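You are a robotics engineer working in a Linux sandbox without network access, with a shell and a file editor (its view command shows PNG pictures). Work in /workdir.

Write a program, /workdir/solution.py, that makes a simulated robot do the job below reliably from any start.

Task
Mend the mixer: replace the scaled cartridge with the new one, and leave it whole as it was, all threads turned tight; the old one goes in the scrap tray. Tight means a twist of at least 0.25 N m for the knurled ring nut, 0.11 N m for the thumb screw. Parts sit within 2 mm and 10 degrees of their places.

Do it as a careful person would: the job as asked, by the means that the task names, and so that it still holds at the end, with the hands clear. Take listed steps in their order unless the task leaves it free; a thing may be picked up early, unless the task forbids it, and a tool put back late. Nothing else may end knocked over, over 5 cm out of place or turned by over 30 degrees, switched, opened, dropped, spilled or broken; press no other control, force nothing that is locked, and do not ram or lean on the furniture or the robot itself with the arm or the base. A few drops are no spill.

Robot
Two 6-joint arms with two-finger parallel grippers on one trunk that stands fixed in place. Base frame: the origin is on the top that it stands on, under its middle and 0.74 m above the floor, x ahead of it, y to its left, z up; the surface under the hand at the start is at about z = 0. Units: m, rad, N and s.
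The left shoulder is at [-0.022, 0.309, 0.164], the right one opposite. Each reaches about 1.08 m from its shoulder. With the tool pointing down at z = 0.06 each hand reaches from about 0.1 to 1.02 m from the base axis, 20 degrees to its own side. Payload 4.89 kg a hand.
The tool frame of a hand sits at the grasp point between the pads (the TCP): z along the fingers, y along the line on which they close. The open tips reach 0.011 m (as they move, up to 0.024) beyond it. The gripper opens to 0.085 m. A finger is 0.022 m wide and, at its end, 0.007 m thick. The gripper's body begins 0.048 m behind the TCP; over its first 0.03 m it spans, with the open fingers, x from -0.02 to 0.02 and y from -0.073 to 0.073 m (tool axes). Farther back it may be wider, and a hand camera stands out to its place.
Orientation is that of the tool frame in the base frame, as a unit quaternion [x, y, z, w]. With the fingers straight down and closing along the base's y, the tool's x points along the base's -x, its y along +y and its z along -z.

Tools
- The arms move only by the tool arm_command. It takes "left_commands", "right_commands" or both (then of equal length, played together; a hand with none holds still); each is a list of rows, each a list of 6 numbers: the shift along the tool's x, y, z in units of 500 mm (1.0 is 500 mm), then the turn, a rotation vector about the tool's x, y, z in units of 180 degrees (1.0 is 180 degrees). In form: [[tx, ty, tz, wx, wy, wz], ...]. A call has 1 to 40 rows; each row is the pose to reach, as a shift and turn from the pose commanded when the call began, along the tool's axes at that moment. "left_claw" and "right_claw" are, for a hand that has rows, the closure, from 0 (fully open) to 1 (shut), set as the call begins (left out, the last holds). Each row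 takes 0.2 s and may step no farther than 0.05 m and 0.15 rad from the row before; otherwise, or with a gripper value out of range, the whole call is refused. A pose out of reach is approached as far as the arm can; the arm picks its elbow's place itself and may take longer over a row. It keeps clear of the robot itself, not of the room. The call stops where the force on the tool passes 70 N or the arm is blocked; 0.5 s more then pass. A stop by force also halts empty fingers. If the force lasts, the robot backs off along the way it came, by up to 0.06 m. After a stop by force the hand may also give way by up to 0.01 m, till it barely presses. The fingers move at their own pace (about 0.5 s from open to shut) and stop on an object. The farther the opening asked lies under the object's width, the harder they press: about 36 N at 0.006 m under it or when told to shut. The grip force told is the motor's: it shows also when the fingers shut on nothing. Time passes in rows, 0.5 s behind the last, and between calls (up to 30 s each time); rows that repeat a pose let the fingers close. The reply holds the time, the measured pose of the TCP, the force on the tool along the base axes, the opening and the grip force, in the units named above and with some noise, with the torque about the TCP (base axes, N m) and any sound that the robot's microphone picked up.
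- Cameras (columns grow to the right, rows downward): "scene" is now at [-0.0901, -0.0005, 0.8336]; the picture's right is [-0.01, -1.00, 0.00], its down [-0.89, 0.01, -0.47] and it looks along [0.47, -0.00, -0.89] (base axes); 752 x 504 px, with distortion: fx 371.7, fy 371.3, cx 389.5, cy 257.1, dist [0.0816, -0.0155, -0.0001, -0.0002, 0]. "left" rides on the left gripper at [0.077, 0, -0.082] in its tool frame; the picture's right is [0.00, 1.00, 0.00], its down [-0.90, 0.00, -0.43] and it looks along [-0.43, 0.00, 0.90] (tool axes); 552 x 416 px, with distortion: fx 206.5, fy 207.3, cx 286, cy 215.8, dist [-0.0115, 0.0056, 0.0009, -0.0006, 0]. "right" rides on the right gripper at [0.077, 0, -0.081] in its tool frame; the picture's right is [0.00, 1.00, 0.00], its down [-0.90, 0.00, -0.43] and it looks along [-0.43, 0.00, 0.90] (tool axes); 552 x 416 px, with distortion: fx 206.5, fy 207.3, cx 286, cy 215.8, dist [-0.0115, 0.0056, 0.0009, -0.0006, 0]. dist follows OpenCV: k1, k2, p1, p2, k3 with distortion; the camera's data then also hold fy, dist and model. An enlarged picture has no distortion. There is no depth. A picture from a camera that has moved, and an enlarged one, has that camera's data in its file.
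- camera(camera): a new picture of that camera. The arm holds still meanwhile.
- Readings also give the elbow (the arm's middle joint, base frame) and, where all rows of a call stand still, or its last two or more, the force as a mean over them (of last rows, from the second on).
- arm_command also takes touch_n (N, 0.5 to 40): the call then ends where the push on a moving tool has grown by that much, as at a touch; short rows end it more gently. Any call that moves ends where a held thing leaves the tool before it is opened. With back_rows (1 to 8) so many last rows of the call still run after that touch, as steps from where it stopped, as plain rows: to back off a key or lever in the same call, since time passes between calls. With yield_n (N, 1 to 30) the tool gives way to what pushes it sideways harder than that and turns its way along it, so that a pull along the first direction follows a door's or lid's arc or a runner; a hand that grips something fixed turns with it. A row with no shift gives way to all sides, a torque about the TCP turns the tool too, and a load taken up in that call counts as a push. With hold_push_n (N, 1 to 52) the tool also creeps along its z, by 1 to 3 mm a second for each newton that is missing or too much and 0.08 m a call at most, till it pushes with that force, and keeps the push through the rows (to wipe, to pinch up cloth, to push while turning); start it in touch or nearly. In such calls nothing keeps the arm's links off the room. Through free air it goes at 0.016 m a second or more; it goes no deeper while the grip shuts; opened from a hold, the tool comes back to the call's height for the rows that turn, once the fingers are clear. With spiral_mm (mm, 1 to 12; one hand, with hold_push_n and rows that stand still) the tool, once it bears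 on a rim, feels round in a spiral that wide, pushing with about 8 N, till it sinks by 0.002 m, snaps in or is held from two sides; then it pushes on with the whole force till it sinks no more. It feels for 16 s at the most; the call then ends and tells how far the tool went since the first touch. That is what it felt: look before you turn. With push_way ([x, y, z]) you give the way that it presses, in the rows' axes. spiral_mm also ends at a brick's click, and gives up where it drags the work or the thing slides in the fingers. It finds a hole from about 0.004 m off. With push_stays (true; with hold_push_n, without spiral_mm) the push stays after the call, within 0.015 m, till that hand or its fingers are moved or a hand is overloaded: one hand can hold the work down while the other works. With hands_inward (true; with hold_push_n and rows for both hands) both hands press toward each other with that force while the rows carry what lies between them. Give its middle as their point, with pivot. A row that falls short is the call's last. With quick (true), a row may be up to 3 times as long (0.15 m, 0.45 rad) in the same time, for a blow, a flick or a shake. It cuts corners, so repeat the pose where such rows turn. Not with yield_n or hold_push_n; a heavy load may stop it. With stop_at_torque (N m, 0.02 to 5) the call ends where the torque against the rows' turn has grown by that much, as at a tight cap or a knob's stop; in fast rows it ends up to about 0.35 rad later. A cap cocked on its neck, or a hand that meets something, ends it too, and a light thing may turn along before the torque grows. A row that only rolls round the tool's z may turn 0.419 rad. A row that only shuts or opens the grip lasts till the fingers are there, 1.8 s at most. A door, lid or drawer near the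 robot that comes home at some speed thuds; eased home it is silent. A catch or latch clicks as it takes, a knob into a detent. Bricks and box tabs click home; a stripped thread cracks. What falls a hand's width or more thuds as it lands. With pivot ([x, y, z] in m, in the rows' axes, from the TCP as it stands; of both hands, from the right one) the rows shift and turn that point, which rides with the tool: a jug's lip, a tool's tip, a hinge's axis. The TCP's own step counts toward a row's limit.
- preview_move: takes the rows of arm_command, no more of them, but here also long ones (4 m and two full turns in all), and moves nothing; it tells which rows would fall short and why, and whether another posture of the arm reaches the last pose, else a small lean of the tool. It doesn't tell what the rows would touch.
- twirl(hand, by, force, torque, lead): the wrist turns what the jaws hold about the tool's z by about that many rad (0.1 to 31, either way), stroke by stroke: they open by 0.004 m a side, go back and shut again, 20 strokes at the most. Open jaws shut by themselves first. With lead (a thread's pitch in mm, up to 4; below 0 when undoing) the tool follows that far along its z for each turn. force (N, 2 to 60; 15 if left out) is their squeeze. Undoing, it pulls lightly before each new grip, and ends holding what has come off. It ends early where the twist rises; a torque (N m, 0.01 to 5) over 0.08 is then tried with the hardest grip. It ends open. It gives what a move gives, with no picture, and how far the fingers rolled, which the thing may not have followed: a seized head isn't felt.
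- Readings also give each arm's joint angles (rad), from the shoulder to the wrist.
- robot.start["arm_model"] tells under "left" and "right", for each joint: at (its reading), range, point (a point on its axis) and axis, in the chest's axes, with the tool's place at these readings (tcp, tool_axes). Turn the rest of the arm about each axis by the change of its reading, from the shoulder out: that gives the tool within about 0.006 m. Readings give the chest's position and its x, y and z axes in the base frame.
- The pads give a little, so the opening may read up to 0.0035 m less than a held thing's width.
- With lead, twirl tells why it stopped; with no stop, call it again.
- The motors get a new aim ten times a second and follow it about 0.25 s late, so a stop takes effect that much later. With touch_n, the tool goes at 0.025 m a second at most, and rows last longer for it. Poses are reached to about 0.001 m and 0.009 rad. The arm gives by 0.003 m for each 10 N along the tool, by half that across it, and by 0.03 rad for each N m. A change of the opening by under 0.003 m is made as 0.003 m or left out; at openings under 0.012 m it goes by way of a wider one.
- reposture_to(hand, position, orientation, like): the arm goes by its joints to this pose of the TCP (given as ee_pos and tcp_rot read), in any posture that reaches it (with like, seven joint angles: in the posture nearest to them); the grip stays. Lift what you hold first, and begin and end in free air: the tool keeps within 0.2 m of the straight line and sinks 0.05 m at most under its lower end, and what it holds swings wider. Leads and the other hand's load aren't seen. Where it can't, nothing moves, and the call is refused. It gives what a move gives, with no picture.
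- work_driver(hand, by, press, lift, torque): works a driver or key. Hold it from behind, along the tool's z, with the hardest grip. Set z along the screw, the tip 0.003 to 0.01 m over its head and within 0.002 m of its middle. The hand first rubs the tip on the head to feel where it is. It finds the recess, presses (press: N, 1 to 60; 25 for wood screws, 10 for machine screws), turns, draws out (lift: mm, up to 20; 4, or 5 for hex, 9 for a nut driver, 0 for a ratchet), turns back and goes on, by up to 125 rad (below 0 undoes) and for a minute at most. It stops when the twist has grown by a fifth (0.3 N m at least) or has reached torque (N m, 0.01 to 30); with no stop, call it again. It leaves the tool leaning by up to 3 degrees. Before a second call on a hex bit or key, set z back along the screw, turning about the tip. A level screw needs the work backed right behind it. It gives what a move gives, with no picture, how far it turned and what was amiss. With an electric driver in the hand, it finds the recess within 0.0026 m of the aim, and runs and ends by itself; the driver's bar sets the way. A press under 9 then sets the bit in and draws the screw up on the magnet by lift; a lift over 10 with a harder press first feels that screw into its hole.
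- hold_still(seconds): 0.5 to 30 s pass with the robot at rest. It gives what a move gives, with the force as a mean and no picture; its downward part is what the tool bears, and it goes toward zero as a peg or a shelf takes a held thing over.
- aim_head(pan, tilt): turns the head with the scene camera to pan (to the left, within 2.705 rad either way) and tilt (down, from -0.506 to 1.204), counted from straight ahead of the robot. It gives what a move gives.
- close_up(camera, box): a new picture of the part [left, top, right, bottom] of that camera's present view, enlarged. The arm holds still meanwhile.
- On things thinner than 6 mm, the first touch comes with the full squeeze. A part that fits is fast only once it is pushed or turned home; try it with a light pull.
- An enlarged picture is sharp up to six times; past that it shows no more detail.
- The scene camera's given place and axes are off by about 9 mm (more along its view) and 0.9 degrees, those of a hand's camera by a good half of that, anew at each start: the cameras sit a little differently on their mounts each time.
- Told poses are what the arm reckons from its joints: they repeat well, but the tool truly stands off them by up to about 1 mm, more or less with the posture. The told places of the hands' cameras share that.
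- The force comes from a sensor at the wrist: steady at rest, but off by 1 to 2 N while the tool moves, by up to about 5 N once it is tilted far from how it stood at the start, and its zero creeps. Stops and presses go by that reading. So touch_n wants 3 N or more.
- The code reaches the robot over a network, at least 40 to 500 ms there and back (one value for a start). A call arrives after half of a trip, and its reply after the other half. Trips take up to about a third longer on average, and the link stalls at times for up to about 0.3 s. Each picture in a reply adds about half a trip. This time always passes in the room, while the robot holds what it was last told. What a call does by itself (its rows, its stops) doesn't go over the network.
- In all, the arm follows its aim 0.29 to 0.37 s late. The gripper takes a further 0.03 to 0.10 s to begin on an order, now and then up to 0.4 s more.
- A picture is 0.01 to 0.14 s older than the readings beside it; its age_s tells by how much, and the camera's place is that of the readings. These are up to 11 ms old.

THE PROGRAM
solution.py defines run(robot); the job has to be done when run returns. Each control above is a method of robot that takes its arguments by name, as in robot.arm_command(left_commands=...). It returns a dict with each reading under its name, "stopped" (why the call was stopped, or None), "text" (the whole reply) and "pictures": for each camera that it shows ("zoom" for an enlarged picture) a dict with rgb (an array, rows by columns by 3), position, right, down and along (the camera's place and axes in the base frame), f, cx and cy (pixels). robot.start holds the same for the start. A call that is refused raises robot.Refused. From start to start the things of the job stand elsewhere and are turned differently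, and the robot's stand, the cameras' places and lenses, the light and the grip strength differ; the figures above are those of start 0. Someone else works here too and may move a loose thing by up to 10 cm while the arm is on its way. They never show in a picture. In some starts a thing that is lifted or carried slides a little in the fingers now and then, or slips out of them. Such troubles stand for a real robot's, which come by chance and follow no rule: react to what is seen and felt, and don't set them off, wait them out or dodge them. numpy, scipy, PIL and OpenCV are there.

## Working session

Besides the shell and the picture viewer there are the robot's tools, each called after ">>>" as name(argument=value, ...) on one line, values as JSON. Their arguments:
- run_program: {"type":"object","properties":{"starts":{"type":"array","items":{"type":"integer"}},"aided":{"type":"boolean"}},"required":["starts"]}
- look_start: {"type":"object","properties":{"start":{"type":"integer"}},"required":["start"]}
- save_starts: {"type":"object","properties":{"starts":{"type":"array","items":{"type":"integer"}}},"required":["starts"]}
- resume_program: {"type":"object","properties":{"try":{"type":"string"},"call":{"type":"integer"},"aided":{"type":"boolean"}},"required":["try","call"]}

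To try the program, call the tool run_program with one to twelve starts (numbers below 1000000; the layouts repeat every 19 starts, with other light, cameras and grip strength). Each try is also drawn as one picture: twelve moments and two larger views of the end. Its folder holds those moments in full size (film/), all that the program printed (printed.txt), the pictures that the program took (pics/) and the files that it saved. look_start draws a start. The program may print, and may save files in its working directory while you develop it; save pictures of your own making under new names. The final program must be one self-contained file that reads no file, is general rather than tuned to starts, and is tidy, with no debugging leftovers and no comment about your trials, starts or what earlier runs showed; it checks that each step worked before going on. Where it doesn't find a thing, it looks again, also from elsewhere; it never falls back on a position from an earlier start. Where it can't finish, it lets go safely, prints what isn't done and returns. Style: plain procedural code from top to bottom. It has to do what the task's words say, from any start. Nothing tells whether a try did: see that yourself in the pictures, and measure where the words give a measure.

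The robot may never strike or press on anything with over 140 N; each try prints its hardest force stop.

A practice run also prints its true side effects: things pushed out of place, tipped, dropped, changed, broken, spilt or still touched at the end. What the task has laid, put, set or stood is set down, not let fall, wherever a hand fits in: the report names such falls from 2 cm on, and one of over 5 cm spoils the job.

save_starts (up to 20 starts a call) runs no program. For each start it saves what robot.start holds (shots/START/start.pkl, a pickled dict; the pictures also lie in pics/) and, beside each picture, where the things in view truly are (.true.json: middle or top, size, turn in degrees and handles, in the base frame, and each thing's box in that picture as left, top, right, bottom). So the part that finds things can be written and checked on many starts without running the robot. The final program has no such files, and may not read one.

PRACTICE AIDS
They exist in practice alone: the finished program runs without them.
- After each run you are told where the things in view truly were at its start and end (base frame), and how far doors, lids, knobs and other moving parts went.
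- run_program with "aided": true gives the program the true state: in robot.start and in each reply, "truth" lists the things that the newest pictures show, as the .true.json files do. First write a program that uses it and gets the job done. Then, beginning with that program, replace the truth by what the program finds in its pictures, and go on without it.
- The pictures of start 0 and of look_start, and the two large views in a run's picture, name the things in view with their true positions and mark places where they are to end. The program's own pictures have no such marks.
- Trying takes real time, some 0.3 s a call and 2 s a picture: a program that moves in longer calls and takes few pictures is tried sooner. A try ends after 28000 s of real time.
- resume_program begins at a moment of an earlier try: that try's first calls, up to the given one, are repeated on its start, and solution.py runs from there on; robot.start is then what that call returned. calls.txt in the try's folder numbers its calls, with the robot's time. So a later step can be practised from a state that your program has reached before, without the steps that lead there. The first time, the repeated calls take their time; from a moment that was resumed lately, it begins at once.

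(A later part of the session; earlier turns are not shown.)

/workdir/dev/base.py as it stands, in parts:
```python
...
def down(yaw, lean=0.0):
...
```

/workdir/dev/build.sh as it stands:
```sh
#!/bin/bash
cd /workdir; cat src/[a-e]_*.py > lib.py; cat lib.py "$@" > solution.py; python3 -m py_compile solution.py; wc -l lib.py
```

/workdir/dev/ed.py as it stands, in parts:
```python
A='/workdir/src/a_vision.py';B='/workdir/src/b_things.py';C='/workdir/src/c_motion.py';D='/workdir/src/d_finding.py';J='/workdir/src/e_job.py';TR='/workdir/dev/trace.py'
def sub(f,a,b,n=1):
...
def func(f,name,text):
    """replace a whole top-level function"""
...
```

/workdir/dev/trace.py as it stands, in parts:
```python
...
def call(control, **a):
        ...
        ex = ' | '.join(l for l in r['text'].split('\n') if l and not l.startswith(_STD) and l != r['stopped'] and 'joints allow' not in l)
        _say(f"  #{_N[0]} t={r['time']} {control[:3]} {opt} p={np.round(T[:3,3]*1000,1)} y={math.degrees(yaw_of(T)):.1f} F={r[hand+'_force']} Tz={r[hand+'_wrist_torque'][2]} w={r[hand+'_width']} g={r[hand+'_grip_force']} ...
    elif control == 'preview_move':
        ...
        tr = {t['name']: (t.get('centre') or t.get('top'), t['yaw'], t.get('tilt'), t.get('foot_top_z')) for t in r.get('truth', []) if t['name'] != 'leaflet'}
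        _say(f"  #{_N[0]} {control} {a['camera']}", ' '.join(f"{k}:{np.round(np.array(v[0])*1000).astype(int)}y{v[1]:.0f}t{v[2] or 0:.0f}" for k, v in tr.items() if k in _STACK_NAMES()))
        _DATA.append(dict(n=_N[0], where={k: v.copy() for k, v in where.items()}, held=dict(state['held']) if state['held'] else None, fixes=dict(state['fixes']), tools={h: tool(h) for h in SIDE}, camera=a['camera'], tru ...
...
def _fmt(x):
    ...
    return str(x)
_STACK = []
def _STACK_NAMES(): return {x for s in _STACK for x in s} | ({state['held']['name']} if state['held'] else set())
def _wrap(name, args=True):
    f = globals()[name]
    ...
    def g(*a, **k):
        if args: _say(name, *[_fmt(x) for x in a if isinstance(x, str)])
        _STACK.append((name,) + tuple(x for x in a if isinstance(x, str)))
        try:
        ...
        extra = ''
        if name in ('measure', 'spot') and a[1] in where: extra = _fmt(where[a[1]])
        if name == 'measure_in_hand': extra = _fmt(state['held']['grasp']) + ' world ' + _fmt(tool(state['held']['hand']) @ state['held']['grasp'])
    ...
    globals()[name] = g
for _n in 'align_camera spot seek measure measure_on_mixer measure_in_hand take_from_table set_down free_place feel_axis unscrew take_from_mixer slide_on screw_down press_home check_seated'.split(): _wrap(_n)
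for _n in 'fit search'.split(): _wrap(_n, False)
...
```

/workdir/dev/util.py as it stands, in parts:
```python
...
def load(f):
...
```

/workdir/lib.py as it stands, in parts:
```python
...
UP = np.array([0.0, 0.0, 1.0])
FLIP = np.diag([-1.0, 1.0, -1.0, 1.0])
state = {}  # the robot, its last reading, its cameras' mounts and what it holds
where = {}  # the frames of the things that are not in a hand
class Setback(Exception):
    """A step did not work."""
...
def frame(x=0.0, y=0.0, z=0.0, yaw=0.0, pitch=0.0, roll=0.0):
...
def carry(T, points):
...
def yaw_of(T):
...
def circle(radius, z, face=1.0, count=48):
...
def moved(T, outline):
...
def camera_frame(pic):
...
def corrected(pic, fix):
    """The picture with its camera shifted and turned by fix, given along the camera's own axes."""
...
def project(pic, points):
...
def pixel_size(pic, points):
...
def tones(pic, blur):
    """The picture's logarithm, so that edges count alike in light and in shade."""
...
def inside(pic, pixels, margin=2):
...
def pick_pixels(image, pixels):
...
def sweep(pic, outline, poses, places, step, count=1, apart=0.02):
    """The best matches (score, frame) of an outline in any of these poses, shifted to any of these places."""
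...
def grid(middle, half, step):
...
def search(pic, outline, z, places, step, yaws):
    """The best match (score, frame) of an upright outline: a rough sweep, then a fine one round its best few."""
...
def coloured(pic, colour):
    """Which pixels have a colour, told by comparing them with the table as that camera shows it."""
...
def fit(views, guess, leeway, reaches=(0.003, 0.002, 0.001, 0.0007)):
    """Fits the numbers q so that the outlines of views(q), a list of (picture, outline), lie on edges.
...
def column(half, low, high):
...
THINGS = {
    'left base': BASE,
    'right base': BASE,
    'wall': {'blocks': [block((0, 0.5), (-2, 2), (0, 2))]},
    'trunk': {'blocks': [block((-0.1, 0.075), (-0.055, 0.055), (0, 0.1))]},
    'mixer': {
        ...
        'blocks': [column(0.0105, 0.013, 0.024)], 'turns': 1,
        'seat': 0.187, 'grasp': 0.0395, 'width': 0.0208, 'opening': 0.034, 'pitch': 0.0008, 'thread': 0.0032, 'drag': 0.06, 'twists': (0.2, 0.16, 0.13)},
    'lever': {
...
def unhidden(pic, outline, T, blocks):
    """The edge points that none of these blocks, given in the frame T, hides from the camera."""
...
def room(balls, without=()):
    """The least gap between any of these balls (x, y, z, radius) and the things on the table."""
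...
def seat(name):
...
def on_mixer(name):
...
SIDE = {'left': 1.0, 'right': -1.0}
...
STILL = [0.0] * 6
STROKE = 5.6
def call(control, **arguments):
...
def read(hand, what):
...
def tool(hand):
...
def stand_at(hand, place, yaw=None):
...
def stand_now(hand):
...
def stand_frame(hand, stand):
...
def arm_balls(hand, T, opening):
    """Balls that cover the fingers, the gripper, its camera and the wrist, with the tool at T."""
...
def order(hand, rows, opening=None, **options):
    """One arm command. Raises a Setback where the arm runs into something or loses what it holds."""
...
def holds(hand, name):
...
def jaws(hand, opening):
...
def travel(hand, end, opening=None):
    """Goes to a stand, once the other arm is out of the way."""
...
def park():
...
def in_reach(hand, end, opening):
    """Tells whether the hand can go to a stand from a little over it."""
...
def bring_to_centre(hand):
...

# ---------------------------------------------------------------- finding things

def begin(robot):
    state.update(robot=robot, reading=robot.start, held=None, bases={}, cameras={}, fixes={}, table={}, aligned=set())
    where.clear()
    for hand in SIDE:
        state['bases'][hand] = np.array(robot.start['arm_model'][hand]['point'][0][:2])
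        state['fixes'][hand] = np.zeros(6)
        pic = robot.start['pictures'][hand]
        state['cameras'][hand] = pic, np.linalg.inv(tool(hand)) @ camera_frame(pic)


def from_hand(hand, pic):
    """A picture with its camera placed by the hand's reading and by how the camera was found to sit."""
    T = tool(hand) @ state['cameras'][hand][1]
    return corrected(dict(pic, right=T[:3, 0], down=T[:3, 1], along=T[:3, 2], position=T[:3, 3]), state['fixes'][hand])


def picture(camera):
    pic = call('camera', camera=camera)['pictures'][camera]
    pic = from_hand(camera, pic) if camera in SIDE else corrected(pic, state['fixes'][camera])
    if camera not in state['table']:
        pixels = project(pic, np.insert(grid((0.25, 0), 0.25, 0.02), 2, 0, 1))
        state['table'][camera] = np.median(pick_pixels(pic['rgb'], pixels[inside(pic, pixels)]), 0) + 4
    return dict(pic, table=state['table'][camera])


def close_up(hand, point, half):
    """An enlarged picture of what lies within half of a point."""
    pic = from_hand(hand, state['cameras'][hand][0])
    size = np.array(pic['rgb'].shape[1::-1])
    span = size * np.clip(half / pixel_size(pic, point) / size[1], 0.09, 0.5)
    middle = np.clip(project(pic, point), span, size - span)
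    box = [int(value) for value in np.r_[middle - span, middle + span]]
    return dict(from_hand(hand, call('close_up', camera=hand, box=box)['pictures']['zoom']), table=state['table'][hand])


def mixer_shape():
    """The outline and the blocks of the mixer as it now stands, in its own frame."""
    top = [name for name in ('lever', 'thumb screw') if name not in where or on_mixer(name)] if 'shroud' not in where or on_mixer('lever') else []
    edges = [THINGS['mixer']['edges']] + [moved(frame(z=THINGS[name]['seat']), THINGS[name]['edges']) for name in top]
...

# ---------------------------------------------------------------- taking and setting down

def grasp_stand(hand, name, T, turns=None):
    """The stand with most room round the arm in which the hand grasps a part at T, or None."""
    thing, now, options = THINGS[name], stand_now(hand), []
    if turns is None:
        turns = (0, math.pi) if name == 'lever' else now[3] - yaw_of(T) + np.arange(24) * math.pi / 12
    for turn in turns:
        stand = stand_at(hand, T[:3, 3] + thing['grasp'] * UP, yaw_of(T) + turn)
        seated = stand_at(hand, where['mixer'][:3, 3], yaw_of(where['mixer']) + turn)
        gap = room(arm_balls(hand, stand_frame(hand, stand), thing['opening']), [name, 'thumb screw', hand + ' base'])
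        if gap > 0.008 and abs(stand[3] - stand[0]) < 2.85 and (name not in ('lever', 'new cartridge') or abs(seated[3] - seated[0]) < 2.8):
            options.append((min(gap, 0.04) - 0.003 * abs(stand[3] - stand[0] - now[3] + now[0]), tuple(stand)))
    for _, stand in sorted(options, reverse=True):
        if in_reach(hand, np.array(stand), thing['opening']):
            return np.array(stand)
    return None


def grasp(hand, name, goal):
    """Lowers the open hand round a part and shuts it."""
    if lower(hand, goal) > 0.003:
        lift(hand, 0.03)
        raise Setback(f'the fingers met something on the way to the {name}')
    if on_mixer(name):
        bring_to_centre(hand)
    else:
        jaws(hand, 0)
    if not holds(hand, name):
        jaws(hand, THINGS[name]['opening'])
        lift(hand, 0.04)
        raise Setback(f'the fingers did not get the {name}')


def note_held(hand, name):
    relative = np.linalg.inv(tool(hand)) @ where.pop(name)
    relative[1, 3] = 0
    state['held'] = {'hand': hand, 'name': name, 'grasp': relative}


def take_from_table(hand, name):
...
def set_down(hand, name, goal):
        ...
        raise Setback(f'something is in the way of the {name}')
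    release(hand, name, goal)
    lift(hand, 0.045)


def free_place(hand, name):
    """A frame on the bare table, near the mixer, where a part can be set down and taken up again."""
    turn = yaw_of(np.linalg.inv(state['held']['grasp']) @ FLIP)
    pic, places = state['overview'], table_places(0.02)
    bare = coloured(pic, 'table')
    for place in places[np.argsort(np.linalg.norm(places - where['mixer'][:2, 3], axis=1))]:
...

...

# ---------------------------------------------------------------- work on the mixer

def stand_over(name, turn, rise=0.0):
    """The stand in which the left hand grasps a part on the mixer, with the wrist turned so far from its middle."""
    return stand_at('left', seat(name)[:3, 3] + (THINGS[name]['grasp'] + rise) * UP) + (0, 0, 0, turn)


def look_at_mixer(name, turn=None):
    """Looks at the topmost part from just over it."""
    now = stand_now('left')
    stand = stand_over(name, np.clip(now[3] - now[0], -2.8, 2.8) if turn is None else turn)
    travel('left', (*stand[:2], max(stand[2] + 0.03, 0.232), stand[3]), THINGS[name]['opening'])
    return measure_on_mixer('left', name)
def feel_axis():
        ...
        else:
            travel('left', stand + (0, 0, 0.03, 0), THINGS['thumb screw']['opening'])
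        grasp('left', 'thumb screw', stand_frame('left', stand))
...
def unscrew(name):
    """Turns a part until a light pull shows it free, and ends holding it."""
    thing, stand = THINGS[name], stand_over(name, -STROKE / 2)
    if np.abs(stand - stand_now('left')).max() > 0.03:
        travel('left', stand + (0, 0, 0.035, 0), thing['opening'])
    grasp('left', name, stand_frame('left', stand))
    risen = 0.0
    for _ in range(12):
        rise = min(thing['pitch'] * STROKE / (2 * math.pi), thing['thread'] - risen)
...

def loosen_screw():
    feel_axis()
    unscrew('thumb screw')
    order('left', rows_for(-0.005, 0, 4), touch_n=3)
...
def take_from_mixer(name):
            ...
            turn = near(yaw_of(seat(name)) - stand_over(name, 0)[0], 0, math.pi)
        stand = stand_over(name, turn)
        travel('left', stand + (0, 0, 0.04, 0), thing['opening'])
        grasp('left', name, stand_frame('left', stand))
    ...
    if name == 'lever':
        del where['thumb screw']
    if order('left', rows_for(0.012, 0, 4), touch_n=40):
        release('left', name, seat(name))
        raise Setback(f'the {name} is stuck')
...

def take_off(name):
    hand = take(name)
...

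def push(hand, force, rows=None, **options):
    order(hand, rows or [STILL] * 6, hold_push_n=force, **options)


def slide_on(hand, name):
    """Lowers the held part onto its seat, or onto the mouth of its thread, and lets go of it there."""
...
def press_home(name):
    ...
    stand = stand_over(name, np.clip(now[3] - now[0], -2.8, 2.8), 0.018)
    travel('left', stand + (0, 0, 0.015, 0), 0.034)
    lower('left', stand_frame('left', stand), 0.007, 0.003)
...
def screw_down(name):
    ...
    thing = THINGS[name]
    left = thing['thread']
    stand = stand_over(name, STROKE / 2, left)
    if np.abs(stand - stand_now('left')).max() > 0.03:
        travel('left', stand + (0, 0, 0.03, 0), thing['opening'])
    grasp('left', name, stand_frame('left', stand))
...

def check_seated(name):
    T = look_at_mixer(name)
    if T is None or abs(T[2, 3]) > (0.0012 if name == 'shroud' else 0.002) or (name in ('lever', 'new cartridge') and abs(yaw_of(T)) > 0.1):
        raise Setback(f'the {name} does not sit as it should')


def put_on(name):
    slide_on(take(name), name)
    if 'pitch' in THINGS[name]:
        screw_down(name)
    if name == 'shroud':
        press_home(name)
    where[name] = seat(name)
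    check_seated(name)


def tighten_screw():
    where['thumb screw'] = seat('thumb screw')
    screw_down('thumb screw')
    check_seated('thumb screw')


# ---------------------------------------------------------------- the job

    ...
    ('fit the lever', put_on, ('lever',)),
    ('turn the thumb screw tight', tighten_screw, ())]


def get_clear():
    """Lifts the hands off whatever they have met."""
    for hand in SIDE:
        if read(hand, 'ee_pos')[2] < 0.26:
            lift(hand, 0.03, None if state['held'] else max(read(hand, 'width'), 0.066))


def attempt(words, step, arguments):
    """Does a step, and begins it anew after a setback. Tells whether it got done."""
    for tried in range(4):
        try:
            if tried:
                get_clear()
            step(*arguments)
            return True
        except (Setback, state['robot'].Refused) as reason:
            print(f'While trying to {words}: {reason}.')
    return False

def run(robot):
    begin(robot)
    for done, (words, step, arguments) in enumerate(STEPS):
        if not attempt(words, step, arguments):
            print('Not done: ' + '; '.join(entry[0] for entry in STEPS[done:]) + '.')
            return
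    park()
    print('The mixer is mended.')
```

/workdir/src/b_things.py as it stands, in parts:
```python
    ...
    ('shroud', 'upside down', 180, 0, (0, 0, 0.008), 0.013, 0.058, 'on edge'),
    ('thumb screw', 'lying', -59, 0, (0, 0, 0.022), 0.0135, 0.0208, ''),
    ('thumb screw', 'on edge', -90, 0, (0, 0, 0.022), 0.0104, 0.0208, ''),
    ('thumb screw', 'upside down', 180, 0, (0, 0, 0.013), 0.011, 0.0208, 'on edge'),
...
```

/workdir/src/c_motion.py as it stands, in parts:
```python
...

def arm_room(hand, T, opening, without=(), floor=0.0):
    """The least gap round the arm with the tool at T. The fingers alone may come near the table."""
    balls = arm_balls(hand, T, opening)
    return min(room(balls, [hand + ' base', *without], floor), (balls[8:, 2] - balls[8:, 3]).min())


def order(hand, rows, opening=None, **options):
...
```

```bash
cd /workdir && cat > /tmp/p.py <<'E'
import sys; sys.path.insert(0,'/workdir/dev')
from ed import *
sub(B,"('thumb screw', 'lying', -59, 0, (0, 0, 0.022), 0.0135,","('thumb screw', 'lying', -59, 0, (0, 0, 0.024), 0.0145,")
sub(B,"('thumb screw', 'on edge', -90, 0, (0, 0, 0.022),","('thumb screw', 'on edge', -90, 0, (0, 0, 0.024),")
sub(B,"'seat': 0.187, 'grasp': 0.0395, 'width': 0.0208, 'opening': 0.034, 'pitch'","'seat': 0.187, 'entry': 0.013, 'push': 4, 'grasp': 0.0395, 'width': 0.0208, 'opening': 0.034,\n        'pitch'")
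sub(C,"""def arm_room(hand, T, opening, without=(), floor=0.0):
    \"\"\"The least gap round the arm with the tool at T. The fingers alone may come near the table.\"\"\"
    balls = arm_balls(hand, T, opening)
    return min(room(balls, [hand + ' base', *without], floor), (balls[8:, 2] - balls[8:, 3]).min())""",
"""def arm_room(hand, T, opening, without=(), floor=0.0):
    \"\"\"The least gap round the arm with the tool at T, or none where the wrist's turn is used up or more than the fingers is at the table.\"\"\"
    balls, stand = arm_balls(hand, T, opening), stand_of(hand, T)
    if abs(stand[3] - stand[0]) > 2.85 or (balls[8:, 2] - balls[8:, 3]).min() < floor + 0.005:
        return 0.0
    return room(balls, [hand + ' base', *without], floor)""")
open(D,'w').write('''

# ---------------------------------------------------------------- finding things

def begin(robot):
    state.update(robot=robot, reading=robot.start, held=None, lost={}, bases={}, cameras={}, fixes={}, table={}, aligned=set())
    where.clear()
    for hand in SIDE:
        state['bases'][hand] = np.array(robot.start['arm_model'][hand]['point'][0][:2])
        state['fixes'][hand] = np.zeros(6)
        pic = robot.start['pictures'][hand]
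        state['cameras'][hand] = pic, np.linalg.inv(tool(hand)) @ camera_frame(pic)


def from_hand(hand, pic):
    """A picture with its camera placed by the hand's reading and by how the camera was found to sit."""
    T = tool(hand) @ state['cameras'][hand][1]
    return corrected(dict(pic, right=T[:3, 0], down=T[:3, 1], along=T[:3, 2], position=T[:3, 3]), state['fixes'][hand])


def picture(camera):
    pic = call('camera', camera=camera)['pictures'][camera]
    pic = from_hand(camera, pic) if camera in SIDE else corrected(pic, state['fixes'][camera])
    if camera not in state['table']:
        pixels = project(pic, np.insert(grid((0.25, 0), 0.25, 0.02), 2, 0, 1))
        state['table'][camera] = np.median(pick_pixels(pic['rgb'], pixels[inside(pic, pixels)]), 0) + 4
    return dict(pic, table=state['table'][camera])


def close_up(hand, point, half):
    """An enlarged picture of what lies within half of a point."""
    pic = from_hand(hand, state['cameras'][hand][0])
    size = np.array(pic['rgb'].shape[1::-1])
    span = size * np.clip(half / pixel_size(pic, point) / size[1], 0.09, 0.5)
    middle = np.clip(project(pic, point), span, size - span)
    box = [int(value) for value in np.r_[middle - span, middle + span]]
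    return dict(from_hand(hand, call('close_up', camera=hand, box=box)['pictures']['zoom']), table=state['table'][hand])


def mixer_shape(whole):
    """The outline and the blocks of the mixer, in its own frame: whole, or without its lever."""
    top = [THINGS[name] for name in ('lever', 'thumb screw') if whole]
    edges = [THINGS['mixer']['edges']] + [moved(frame(z=thing['seat']), thing['edges']) for thing in top]
    return np.vstack(edges), THINGS['mixer']['blocks'] + [box + thing['seat'] * UP for thing in top for box in thing['blocks'][::2]]


def align_camera(hand):
    """Looks at the mixer from four sides, which tells both how the hand's camera sits and where the mixer stands."""
    edges, blocks = mixer_shape(on_mixer('lever'))
    T = where['mixer']
    travel(hand, stand_at(hand, T[:3, 3] + 0.34 * UP) + 2.4 * TURNED, 0.085)
    score, T = search(picture(hand), edges, 0, grid(T[:2, 3], 0.06, 0.006), 0.006, yaw_of(T) + np.radians([-8, 0, 8]))
    if score < 0.2:
        raise Setback('the mixer is not where it seemed to be')
    pics, places = [], []
    for turn in (2.4, 0.8, -0.8, -2.4):
        travel(hand, stand_at(hand, T[:3, 3] + 0.275 * UP) + turn * TURNED)
        pics.append(close_up(hand, T[:3, 3] + 0.16 * UP, 0.085))
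        places.append(search(pics[-1], edges, 0, grid(T[:2, 3], 0.021, 0.003), 0.003, [yaw_of(T)])[1][:2, 3])
    T = frame(*np.mean(places, 0), 0, yaw_of(T))
    shown = [edges[unhidden(pic, moved(T, edges), T, blocks)] for pic in pics]
    q, share = fit(lambda q: [(corrected(pic, q[:6]), moved(frame(q[6], q[7], 0, q[8]), part)) for pic, part in zip(pics, shown)],
                   [0] * 6 + [*T[:2, 3], yaw_of(T)], [0.004, 0.004, 0.01, 0.01, 0.01, 0.01, 0.01, 0.01, 0.05], (0.008, 0.005, 0.003, 0.002, 0.001, 0.001))
    if share < 0.35:
        raise Setback('the pictures of the mixer do not agree')
    state['fixes'][hand] = state['fixes'][hand] + q[:6]
    state['aligned'].add(hand)
    return frame(q[6], q[7], 0, q[8])


def table_places(step=0.006):
    return np.stack(np.meshgrid(np.arange(-0.1, 0.8, step), np.arange(-0.7, 0.7, step)), -1).reshape(-1, 2)


def match(pic, name, level, places, step):
    """The best match (score, frame) of a thing that has its middle over one of these places."""
    edges, turns = THINGS[name]['edges'], THINGS[name]['turns']
    shift = frame(*-edges[:, :2].mean(0))
    score, T = search(pic, moved(shift, edges), level, places, step, np.arange(turns) * 2 * math.pi / turns)
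    return score, T @ shift


def spot(pic, names, places, marked=None, least=0.25):
    """Looks for a thing in any of these lies, at those of the places that are marked in the picture, and notes where it is."""
    thing, matches = THINGS[names[0]], []
    marked = ~coloured(pic, 'table') if marked is None else marked
    if 'colour' in thing:
        marked = marked & coloured(pic, thing['colour'])
    width = 3 + 2 * int(0.014 / np.median(pixel_size(pic, np.insert(places, 2, 0, 1))))
    marked = cv2.dilate(marked.astype(np.uint8), np.ones((width, width))) > 0
    for name in names:
        middles = np.insert(places, 2, 0.5 * THINGS[name]['edges'][:, 2].max(), 1)
        pixels = project(pic, middles)
        middles = middles[inside(pic, pixels) & pick_pixels(marked, pixels)]
        for other in where.keys() - set(names):
            middles = middles[unhidden(pic, middles, where[other], THINGS[other]['blocks'])]
        if len(middles):
            matches.append((*match(pic, name, 0, middles[:, :2], 0.006), name))
    score, T, name = max(matches, key=lambda entry: entry[0], default=(0, None, None))
    if score > least:
        where[name] = T
    return score > least


def turned_to_arrow(pic, T):
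    """Of the four ways that a cartridge's square stem allows, the one in which its red arrow points along x."""
    arrow = np.array([(x, y * (0.0125 - x), 0.062) for x in np.linspace(0.0062, 0.0105, 5) for y in np.linspace(-0.55, 0.55, 5)])
    red, ways, scores = coloured(pic, 'red'), [T @ frame(yaw=k * math.pi / 2) for k in range(4)], []
    for way in ways:
        points = carry(way, arrow)
        points = points[unhidden(pic, points + 0.003 * UP, way, [column(0.007, 0.066, 0.087)])]
        scores.append(2 * pick_pixels(red, project(pic, points)).sum() - len(points))
    return ways[int(np.argmax(scores))]


def measure(hand, part):
    """Measures where and how a part lies near where it is thought to be. Tells whether it is there."""
    thought = lie_of(part)
    middle, fits = middle_of(thought), []
    pic, level = close_up(hand, middle, 0.085 if part == 'lever' else 0.07), ground(middle)
    leeway = [0.003, 0.003, 0.004, 0.3, 0.1, 0.1] if level else [0.003, 0.003, 0.0003, 0.3, 0.001, 0.001]
    for name in lies(part):
        edges = THINGS[name]['edges']
        T = match(pic, name, level, grid(middle, 0.027, 0.003), 0.003)[1]
        if name.endswith('cartridge'):
            T = search(pic, edges, level, grid(T[:2, 3], 0.003, 0.003), 0.003, np.radians(np.arange(0, 90, 6)))[1]
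        q, share = fit(lambda q: [(pic, moved(T @ frame(*q), edges))], [0] * 6, leeway, (0.002, 0.001, 0.001, 0.0007, 0.0005))
        fits.append((share + 0.03 * (name == thought), name, T @ frame(*q)))
    share, name, T = max(fits, key=lambda entry: entry[0])
    del where[thought]
    if share > 0.4:
        where[name] = turned_to_arrow(pic, T) if name.endswith('cartridge') else T
    else:
        state['lost'][part] = middle
    return share > 0.4


def measure_on_mixer(hand, name):
    """The frame of the topmost part in that of its seat, or None if it is not seen there."""
    edges, T = THINGS[name]['edges'], seat(name)
    pic = close_up(hand, carry(T, edges[:, :3].mean(0)), 0.06 if name == 'lever' else 0.045)
    rise = sweep(pic, edges, [frame(z=T[2, 3] + z, yaw=yaw_of(T)) for z in np.arange(-0.002, 0.012, 0.001)], T[None, :2, 3], 0.0015)[0][1][2, 3] - T[2, 3]
    q, share = fit(lambda q: [(pic, moved(T @ frame(*q), edges))], [0, 0, rise, 0, 0, 0], [0.0004, 0.0004, 0.003, 0.05, 0.01, 0.01], (0.002, 0.001, 0.0007))
    if share < 0.3:
        return None
    return np.linalg.inv(T) @ turned_to_arrow(pic, T @ frame(*q)) if 'cartridge' in name else frame(*q)


def measure_in_hand():
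    """Measures how the held part lies in the jaws: it may have slid along the pads or turned between them."""
    held = state['held']
    edges = THINGS[held['name']]['edges']
    pic = close_up(held['hand'], carry(tool(held['hand']) @ held['grasp'], edges[:, :3].mean(0)), 0.06 if 'lever' in held['name'] else 0.05)
    T, pads = tool(held['hand']), frame(z=PADS)

    def lying(q):
        return T @ pads @ frame(*q[:3], 0, q[3]) @ np.linalg.inv(pads) @ held['grasp'] @ frame(yaw=q[4])

    trials = [(x, 0, z, pitch, 0) for x in np.arange(-0.012, 0.013, 0.0015) for z in np.arange(-0.006, 0.01, 0.003) for pitch in np.arange(-0.3, 0.31, 0.1)]
    poses = [lying(trial) for trial in trials]
    best = sweep(pic, edges[::2], poses, np.zeros((1, 2)), 0.002)[0][1]
    guess = trials[int(np.argmin([abs(pose - best).sum() for pose in poses]))]
    turn = 0.1 if held['name'].endswith('cartridge') else 1e-4
    firm, loose = [0.001, 0.0003, 0.0002, 0.002, turn], [0.003, 0.0003, 0.003, 0.1, turn]
    fits = [fit(lambda q: [(pic, moved(lying(q), edges))], start, leeway, (0.002, 0.0015, 0.001, 0.0007)) for start, leeway in (([0] * 5, firm), ([0] * 5, loose), (guess, loose))]
    q, share = fits[int(np.argmax([fits[0][1] + 0.1, fits[1][1], fits[2][1]]))]
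    if share > 0.3:
        held['grasp'] = np.linalg.inv(T) @ lying(q)


def hands():
    """The hands in the order in which they are tried, each with its camera aligned."""
    for hand in SIDE:
        if hand not in state['aligned']:
            align_camera(hand)
        yield hand


def hover(hand, place, heights, side=0.0):
    """Takes the open hand over a place, with its camera as far as may be on the side away from the mixer. Tells whether it could."""
    away = place[:2] - where['mixer'][:2, 3]
    for height in heights:
        for turn in (0, 0.5, -0.5, 1, -1, 1.5, -1.5):
            stand = stand_at(hand, (*place[:2], height), math.atan2(-away[1], -away[0]) + side + turn)
            if stand[1] > 0.2 and arm_room(hand, stand_frame(hand, stand), 0.085) > 0.02 and in_reach(hand, stand, 0.085):
                travel(hand, stand, 0.085)
                return True
    return False


def views(last):
    """Pictures in which to look for a thing, each with the pixels where it may be: the head's, then the hand's from several places."""
    park()
    pic = state['overview'] = picture('scene')
    yield pic, abs(tones(pic, 1.0) - tones(state['first view'], 1.0)).max(2) > 0.15
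    round_mixer = where['mixer'][:3, 3] + circle(0.15, 0, count=4)[:, :3]
    for place in [last, *round_mixer, *np.array([(0.2, -0.3), (0.4, -0.2), (0.45, 0.2), (0.3, 0.55)])]:
        if hover('left', place, (0.3, 0.36)):
            pic = picture('left')
            yield pic, ~coloured(pic, 'table') & (np.arange(len(pic['rgb'])) < 0.57 * len(pic['rgb']))[:, None]


def seek(part):
    """Looks for a loose thing from afar, and then from close by at whatever may be it."""
    places = table_places()
    for pic, marked in views(state['lost'].get(part, where['mixer'][:3, 3])):
        for _ in range(3):
            if not spot(pic, lies(part), places, marked, 0.15):
                break
            middle = middle_of(lie_of(part))
            if part == 'scrap tray' or next((measure(hand, part) for hand in hands() if hover(hand, middle, (0.16, 0.2, 0.24, 0.28))), False):
                return
            where.pop(lie_of(part), None)
            places = places[np.linalg.norm(places - middle[:2], axis=1) > 0.02]
    raise Setback(f'the {part} is nowhere to be seen')


def far_edge(pic):
    """How far ahead the table ends."""
    ahead = np.arange(0.3, 1.2, 0.01)
    points = np.stack(np.meshgrid(ahead, np.arange(-0.6, 0.6, 0.02), 0, indexing='ij'), -1)
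    return ahead[pick_pixels(coloured(pic, 'table'), project(pic, points)).mean((1, 2)) > 0.2].max(initial=0)


def survey():
    where.clear()
    state['fixes']['scene'] = np.zeros(6)
    park()
    call('aim_head', pan=0.0, tilt=1.15)
    pic = picture('scene')
    places = table_places(0.012)
    ahead = places[(places[:, 0] > 0.08) & (abs(places[:, 1]) < 0.5)]
    score, rough = search(pic, mixer_shape(True)[0], 0, ahead, 0.012, np.arange(24) * math.pi / 12)
    card_score, card = search(pic, THINGS['leaflet']['edges'], 0, table_places(0.02), 0.02, np.radians(np.arange(-48, 49, 8)))
    if min(score, card_score) < 0.2:
        raise Setback('the mixer and its leaflet are not to be seen')
    where.update({'leaflet': card, 'wall': frame(max(far_edge(pic) - 0.01, card[0, 3] + 0.1))})
    loose = ['scrap tray', 'new cartridge']
    for name in loose:
        spot(pic, [name], table_places())
    where['mixer'] = rough
    where.update({name: seat(name) for name in ('thumb screw', 'lever', 'shroud', 'ring nut', 'old cartridge')})
    mixer = align_camera('left')
    shift = (mixer - rough)[:3, 3]
    for name in where:
        where[name] = mixer @ frame(z=THINGS[name].get('seat', 0)) if name == 'mixer' or on_mixer(name) else frame(*shift) @ where[name]
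    where.update({'trunk': frame(), **{hand + ' base': frame(*state['bases'][hand]) for hand in SIDE}})
    state['fixes']['scene'] = np.r_[shift @ camera_frame(pic)[:3, :3], 0, 0, 0]
    state['first view'] = state['overview'] = corrected(pic, state['fixes']['scene'])
    for name in loose:
        if name not in where:
            seek(name)


def look_round():
    """Looks with the head whether someone has moved the tray or the new cartridge."""
    pic = picture('scene')
    for name in ('scrap tray', 'new cartridge'):
        if name in where and not on_mixer(name):
            last = where[name]
            if not spot(pic, [name], grid(last[:2, 3], 0.132, 0.006)) or np.linalg.norm((where[name] - last)[:2, 3]) < 0.015:
                where[name] = last
''')
s=open(J).read(); i=s.index('# ---------------------------------------------------------------- work on the mixer')
open(J,'w').write('''

# ---------------------------------------------------------------- taking and setting down

LEAN = -0.52  # of a hand that is to tip a part by a quarter turn, or to keep clear of something


def grasp_frame(name, T, turn, lean):
    """The tool frame that grasps a part at T, with the fingertips just off the ground."""
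    thing = THINGS[name]
    tips = 0.011 - 0.013 * (thing['width'] / 0.085) ** 2
    height = max(thing['grasp'] - PADS, tips * math.cos(lean) + 0.011 * abs(math.sin(lean)) + 0.0015)
    return frame(*T[:3, 3], yaw_of(T)) @ frame(0, 0, height, turn, lean) @ frame(z=PADS) @ FLIP


def serves(hand, name, turn, lean):
    """Tells whether a grasp lets a part be tipped into its next lie or, if it has none, be put where it belongs."""
    if 'next' in THINGS[name]:
        return lean < LEAN / 2 and (THINGS[name]['turns'] == 1 or math.cos(turn) > 0)
    seated = stand_at(hand, where['mixer'][:3, 3], yaw_of(where['mixer']) + turn)
    return lean > LEAN / 2 and (name not in ('lever', 'new cartridge') or abs(seated[3] - seated[0]) < 2.8)


def grasp_stand(hand, name, T, any_grasp=True):
    """The best stand in which the hand grasps a part at T, or None: one that serves, with most room round the arm."""
    thing, now, options = THINGS[name], stand_now(hand), []
    for turn in now[3] - yaw_of(T) + np.arange(24) * math.pi / 12 if thing['turns'] == 1 else (0, math.pi):
        for lean in (0, LEAN):
            good, goal = serves(hand, name, turn, lean), grasp_frame(name, T, turn, lean)
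            if good or any_grasp:
                gap = min(arm_room(hand, frame(z=z) @ goal, thing['opening'], [name], T[2, 3] + 0.008) for z in (0, 0.045))
                stand = stand_of(hand, goal)
                if gap > 0.006:
                    options.append((good, min(gap, 0.04) - 0.003 * abs(stand[3] - stand[0] - now[3] + now[0]), tuple(stand)))
    return next((np.array(stand) for *_, stand in sorted(options, reverse=True) if in_reach(hand, np.array(stand), thing['opening'])), None)


def grasp(hand, name, goal):
    """Lowers the open hand round a part and shuts it."""
    height = lower(hand, goal)
    if height < 0.005:
        if height > 0.001:
            lift(hand, 0.002)
        if on_mixer(name):
            bring_to_centre(hand)
        else:
            jaws(hand, 0)
        if holds(hand, name):
            return
        jaws(hand, THINGS[name]['opening'])
    state['lost'][THINGS[name].get('part', name)] = where.pop(name)[:3, 3]
    lift(hand, 0.04)
    raise Setback(f'the fingers did not get the {name}')


def note_held(hand, name):
    """Notes how a part lies in the hand that has grasped it, and what it is to become when it is put down."""
    thing, T = THINGS[name], where.pop(name)
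    if thing['turns'] == 1 and 'next' in thing:
        T = T @ frame(yaw=yaw_of(tool(hand)) - yaw_of(T))
    relative = np.linalg.inv(tool(hand)) @ T
    relative[1, 3] = 0
    good = serves(hand, name, yaw_of(np.linalg.inv(relative)), lean_of(tool(hand)))
    held = state['held'] = {'hand': hand, 'name': name, 'grasp': relative, 'serves': good, 'becomes': name, 'tip': np.eye(4)}
    if good and 'next' in thing:
        held.update(becomes=thing['next'], tip=THINGS[thing['next']].get('rest', np.eye(4)) @ np.linalg.inv(thing['rest']))


def take_from_table(hand, part):
    """Picks a part off the table. Tells whether this hand could get at it."""
    measured = False
    for _ in range(8):
        if not lie_of(part):
            seek(part)
        name = lie_of(part)
        stand = grasp_stand(hand, name, where[name])
        if stand is None:
            return False
        goal = stand_frame(hand, stand)
        if measured and math.dist(goal[:2, 3], read(hand, 'ee_pos')[:2]) < 0.005 and abs(stand - stand_now(hand))[3:].max() < 0.1:
            grasp(hand, name, goal)
            note_held(hand, name)
            lift(hand, 0.025)
            return True
        travel(hand, stand + 0.045 * HIGHER, THINGS[name]['opening'])
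        measured = measure(hand, part)
    raise Setback(f'the {part} could not be measured')


def holding(goal):
    """The tool frame that puts the held part at the frame goal."""
    return goal @ state['held']['tip'] @ np.linalg.inv(state['held']['grasp'])


def goal_at(hand, place, twist):
    """The frame at a place where the held part comes to be with the wrist turned so far from its middle."""
    return frame(*place, stand_at(hand, place)[3] + twist - yaw_of(holding(np.eye(4))))


def can_put(hand, goal, gap):
    T, opening = holding(goal), THINGS[state['held']['name']]['opening']
    return arm_room(hand, T, opening) > gap and in_reach(hand, stand_of(hand, T), None)


def over(hand, goal, height):
    """Carries the held part over the frame goal, and returns the tool frame that would put it there."""
    travel(hand, stand_of(hand, holding(goal)) + height * HIGHER)
    measure_in_hand()
    return holding(goal)


def release(hand, T):
    held, state['held'] = state['held'], None
    where[held['becomes']] = T
    jaws(hand, THINGS[held['name']]['opening'])


def set_down(hand, goal):
    name = state['held']['name']
    if lower(hand, over(hand, goal, 0.045), 0.005, 0.006) > 0.008:
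        lift(hand, 0.04)
        raise Setback(f'something is in the way of the {name}')
    release(hand, goal)
    lift(hand, 0.045)


def free_place(hand):
    """A frame on the bare table, near the mixer, where the held part can be set down and taken up again."""
    name, pic, places = state['held']['becomes'], state['overview'], table_places(0.02)
    bare = cv2.erode(coloured(pic, 'table').astype(np.uint8), np.ones((3, 3))) > 0
    for place in places[np.argsort(np.linalg.norm(places - where['mixer'][:2, 3], axis=1))]:
        if not 0.3 < np.linalg.norm(place - state['bases'][hand]) < 0.7 or room(np.array([(*place, 0, 0.02)])) < 0.06:
            continue
        for twist in (0, -math.pi / 2, math.pi / 2):
            T = goal_at(hand, (*place, 0), twist)
            feet = hull(name, T) * (1, 1, 0, 0)
            pixels = project(pic, (feet[:, None, :3] + circle(0.04, 0, count=8)[:, :3]).reshape(-1, 3))
            if room(feet) > 0.06 and (inside(pic, pixels) & pick_pixels(bare, pixels)).mean() > 0.98:
                if can_put(hand, T, 0.035) and grasp_stand(hand, name, T, False) is not None:
                    return T
    raise Setback(f'there is no free place for the {name}')


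def pick_up(part):
    """Takes a part from the table. One that lies askew or in a tight place is tipped or moved until it can be grasped as it should."""
    for _ in range(8):
        if not state['held'] and not any(take_from_table(hand, part) for hand in hands()):
            raise Setback(f'neither hand can get at the {part}')
        held = state['held']
        if held['serves'] and ('next' not in THINGS[held['name']] or held['becomes'] == 'thumb screw'):
            return
        set_down(held['hand'], free_place(held['hand']))
    raise Setback(f'the {part} does not come to stand upright')


'''+s[i:])
func(J,'stand_over','''
def stand_over(name, turn, rise=0.0):
    """The stand in which the left hand grasps a part on the mixer, with the wrist turned so far from its middle."""
    return stand_at('left', seat(name)[:3, 3] + (THINGS[name]['grasp'] + rise) * UP) + turn * TURNED


def rise_of(name):
    """How far over its seat a part on the mixer is."""
    return where[name][2, 3] - THINGS[name]['seat']
''')
func(J,'look_at_mixer','''
def look_at_mixer(name, height):
    """Looks at the topmost part from over it, and notes where it is. Tells whether it is there."""
    now = stand_now('left')
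    stand = stand_over(name, np.clip(now[3] - now[0], -2.8, 2.8))
    travel('left', (*stand[:2], max(stand[2] + 0.03, height), *stand[3:]), THINGS[name]['opening'])
    T = measure_on_mixer('left', name)
    if T is not None:
        where[name] = seat(name) @ T
    return T is not None


def locate(part):
    """Finds a part again that was lost: on the mixer, if it was last there, or else on the table."""
    if not state['held'] and not lie_of(part):
        axis = where['mixer'][:3, 3]
        if math.dist(state['lost'].get(part, axis)[:2], axis[:2]) > 0.06 or not look_at_mixer(part, 0.275):
            seek(part)
''')
sub(J,"stand + (0, 0, 0.03, 0), THINGS['thumb screw']['opening'])","stand + 0.03 * HIGHER, THINGS['thumb screw']['opening'])")
sub(J,"""    thing, stand = THINGS[name], stand_over(name, -STROKE / 2)
""","""    thing, risen = THINGS[name], np.clip(rise_of(name), 0, THINGS[name]['thread'])
    stand = stand_over(name, -STROKE / 2, risen)
""")
sub(J,"stand + (0, 0, 0.035, 0)","stand + 0.035 * HIGHER")
sub(J,"    risen = 0.0\n","")
sub(J,"""def loosen_screw():
    feel_axis()""","""def loosen_screw():
    locate('thumb screw')
    feel_axis()""")
sub(J,"""        stand = stand_over(name, turn)
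        travel('left', stand + (0, 0, 0.04, 0), thing['opening'])""","""        stand = stand_over(name, turn, rise_of(name))
        travel('left', stand + 0.04 * HIGHER, thing['opening'])""")
sub(J,"del where['thumb screw']","where.pop('thumb screw', None)")
sub(J,"release('left', name, seat(name))","release('left', seat(name))")
func(J,'take','''
def take(part):
    """Gets a part into a hand, and tells which."""
    locate(part)
    if on_mixer(part):
        take_from_mixer(part)
    else:
        pick_up(part)
    return state['held']['hand']
''')
func(J,'take_off','''
def take_off(part):
    locate(part)
    if on_mixer(part):
        take_from_mixer(part)
    if state['held']:
        look_round()
        set_down('left', free_place('left'))
''')
func(J,'scrap','''
def tray_place(hand):
    """A frame in the tray, as near to its middle as may be, where the held part can be set down."""
    for x, y in sorted(((x, y) for x in np.linspace(-0.045, 0.045, 7) for y in (-0.025, 0, 0.025)), key=lambda place: math.hypot(*place)):
        place = carry(where['scrap tray'], (x, y, 0.004))
        for twist in sorted(np.linspace(-2.7, 2.7, 19), key=abs):
            T = goal_at(hand, place, twist)
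            if math.dist(place[:2], state['bases'][hand]) > 0.23 and room(hull(state['held']['name'], T)) > 0.008 and can_put(hand, T, 0.012):
                return T
    raise Setback('the scrap tray is out of reach')


def scrap(part):
    locate(part)
    if state['held'] or on_mixer(part) or not in_tray(middle_of(lie_of(part))):
        hand = take(part)
        look_round()
        set_down(hand, tray_place(hand))
        if not measure(hand, part) or not in_tray(middle_of(lie_of(part))):
            raise Setback(f'the {part} is not seen in the tray')
''')
func(J,'push','''
def push(hand, force, rows=None, **options):
    """Presses straight down."""
    order(hand, rows or [STILL] * 6, hold_push_n=force, push_way=(-tool(hand)[2, :3]).tolist(), **options)
''')
sub(J,"""        turn = yaw_of(np.linalg.inv(state['held']['grasp']) @ FLIP)
        goal = frame(*goal[:3, 3], stand_at(hand, goal[:3, 3])[3] + (STROKE / 2 if 'pitch' in thing else 0) - turn)
""","""        goals = [goal_at(hand, goal[:3, 3], twist) for twist in (STROKE / 2 if name == 'ring nut' else 0, -1.5, 1.5, -2.5, 2.5)]
        goal = next((T for T in goals if in_reach(hand, stand_of(hand, holding(T)), None)), goals[0])
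""")
sub(J,"release(hand, name, goal)\n            return","release(hand, goal)\n            return")
sub(J,"stand + (0, 0, 0.015, 0)","stand + 0.015 * HIGHER")
sub(J,"""    left = thing['thread']
""","""    left = np.clip(rise_of(name), 0, thing['thread'])
""")
sub(J,"stand + (0, 0, 0.03, 0), thing['opening'])","stand + 0.03 * HIGHER, thing['opening'])")
s=open(J).read(); i=s.index('def check_seated'); j=s.index('# ---------------------------------------------------------------- the job')
open(J,'w').write(s[:i]+'''def check_seated(name):
    del where[name]
    state['lost'].pop(name, None)
    if not look_at_mixer(name, 0.232):
        raise Setback(f'the {name} is not seen on the mixer')
    turn = yaw_of(np.linalg.inv(seat(name)) @ where[name]) if name in ('lever', 'new cartridge') else 0
    if abs(rise_of(name)) > (0.0012 if name == 'shroud' else 0.002) or abs(turn) > 0.1:
        raise Setback(f'the {name} does not sit as it should')
    where[name] = seat(name)


def put_on(name):
    locate(name)
    if name != 'thumb screw' or not on_mixer(name):
        slide_on(take(name), name)
    if 'pitch' in THINGS[name]:
        screw_down(name)
    if name == 'shroud':
        press_home(name)
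    check_seated(name)


'''+s[j:])
sub(J,"('turn the thumb screw tight', tighten_screw, ())]","('turn the thumb screw tight', put_on, ('thumb screw',))]")
func(J,'get_clear','''
def get_clear():
    """Lifts the hands off whatever they have met."""
    for hand in SIDE:
        if read(hand, 'ee_pos')[2] < 0.26:
            if not state['held']:
                jaws(hand, min(read(hand, 'width') + 0.012, 0.085))
            lift(hand, 0.03)


def tidy_up():
    """Sets down what is still held, and parks the arms."""
    if state['held']:
        hand = state['held']['hand']
        set_down(hand, free_place(hand))
    park()
''')
func(J,'run','''
def run(robot):
    begin(robot)
    left = list(STEPS)
    while left and attempt(*left[0]):
        del left[0]
    attempt('get the hands clear', tidy_up, ())
    print('Not done: ' + '; '.join(words for words, *_ in left) + '.' if left else 'The mixer is mended.')
''')
sub(TR,"if name in ('measure', 'spot') and a[1] in where: extra = _fmt(where[a[1]])","""if name in ('measure', 'spot'):
            _l = lie_of(a[1] if name == 'measure' else THINGS[a[1][0]].get('part', a[1][0]))
            if _l: extra = _l + ' ' + _fmt(where[_l])""")
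sub(TR,"_STACK.append((name,) + tuple(x for x in a if isinstance(x, str)))","_STACK.append((name,) + tuple(x for x in a if isinstance(x, str)) + tuple(x[0] for x in a if isinstance(x, list) and isinstance(x[0], str)))")
sub(TR,"if k in _STACK_NAMES())","if any(_SHORT.get(k, k) in s for s in _STACK_NAMES()))")
sub(TR,"_STACK = []\n","_STACK = []\n_SHORT = {'mixer lever': 'lever', 'chrome shroud': 'shroud', 'scaled cartridge': 'old cartridge', 'brass ring nut': 'ring nut'}\n")
sub(TR,"y={math.degrees(yaw_of(T)):.1f} F","y={math.degrees(yaw_of(T)):.1f}{f' l={math.degrees(lean_of(T)):.0f}' if abs(lean_of(T)) > .03 else ''} F")
sub(TR,"press_home check_seated","press_home check_seated hover")
E
python3 /tmp/p.py; dev/build.sh dev/trace.py; python3 -m pyflakes lib.py 2>/dev/null; python3 -c "
import pickle
D=pickle.load(open('/workdir/runs/026_start4/data.pkl','rb')); print({t['name'] for r in D for t in r['truth'] or []}); print([t for t in D[0]['truth'] if 'lever' in t['name']])
import lib
for n,t in lib.THINGS.items():
    if 'part' in t: print(n,len(t['edges']),t['edges'][:,2].min().round(4),t['edges'][:,:3].mean(0).round(3),t.get('next'))"
```

```text
1362 lib.py
{'knurled ring nut', 'leaflet', 'new cartridge', 'scrap', 'scaled cartridge', 'scrap tray', 'thumb screw', 'chrome shroud', 'mixer lever'}
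[{'name': 'mixer lever', 'centre': [0.195, 0.009, 0.188], 'size': [0.131, 0.044, 0.025], 'yaw': -90.0, 'tilt': 0, 'foot_top_z': [0.175, 0.2]}]
old cartridge lying 462 0.0001 [-0.006 -0.     0.019] None
new cartridge lying 462 0.0001 [-0.006 -0.     0.019] new cartridge
ring nut on edge 228 0.0006 [0.004 0.    0.026] ring nut
ring nut upside down 240 -0.0 [0.    0.    0.006] ring nut on edge
shroud on edge 230 0.0003 [0.001 0.    0.031] shroud
shroud upside down 248 -0.0 [-0.     0.     0.009] shroud on edge
thumb screw lying 260 0.0001 [ 0.011 -0.     0.009] thumb screw
thumb screw on edge 260 0.0002 [ 0.012 -0.     0.011] thumb screw
thumb screw upside down 296 0.0 [-0.    -0.     0.012] thumb screw on edge
lever on end 134 0.0003 [0.002 0.    0.063] lever
lever upside down 134 0.0 [0.011 0.    0.01 ] lever on end
lever on its left 134 0.001 [0.018 0.002 0.022] lever on end
lever on its right 134 0.001 [ 0.018 -0.002  0.022] lever on end
```

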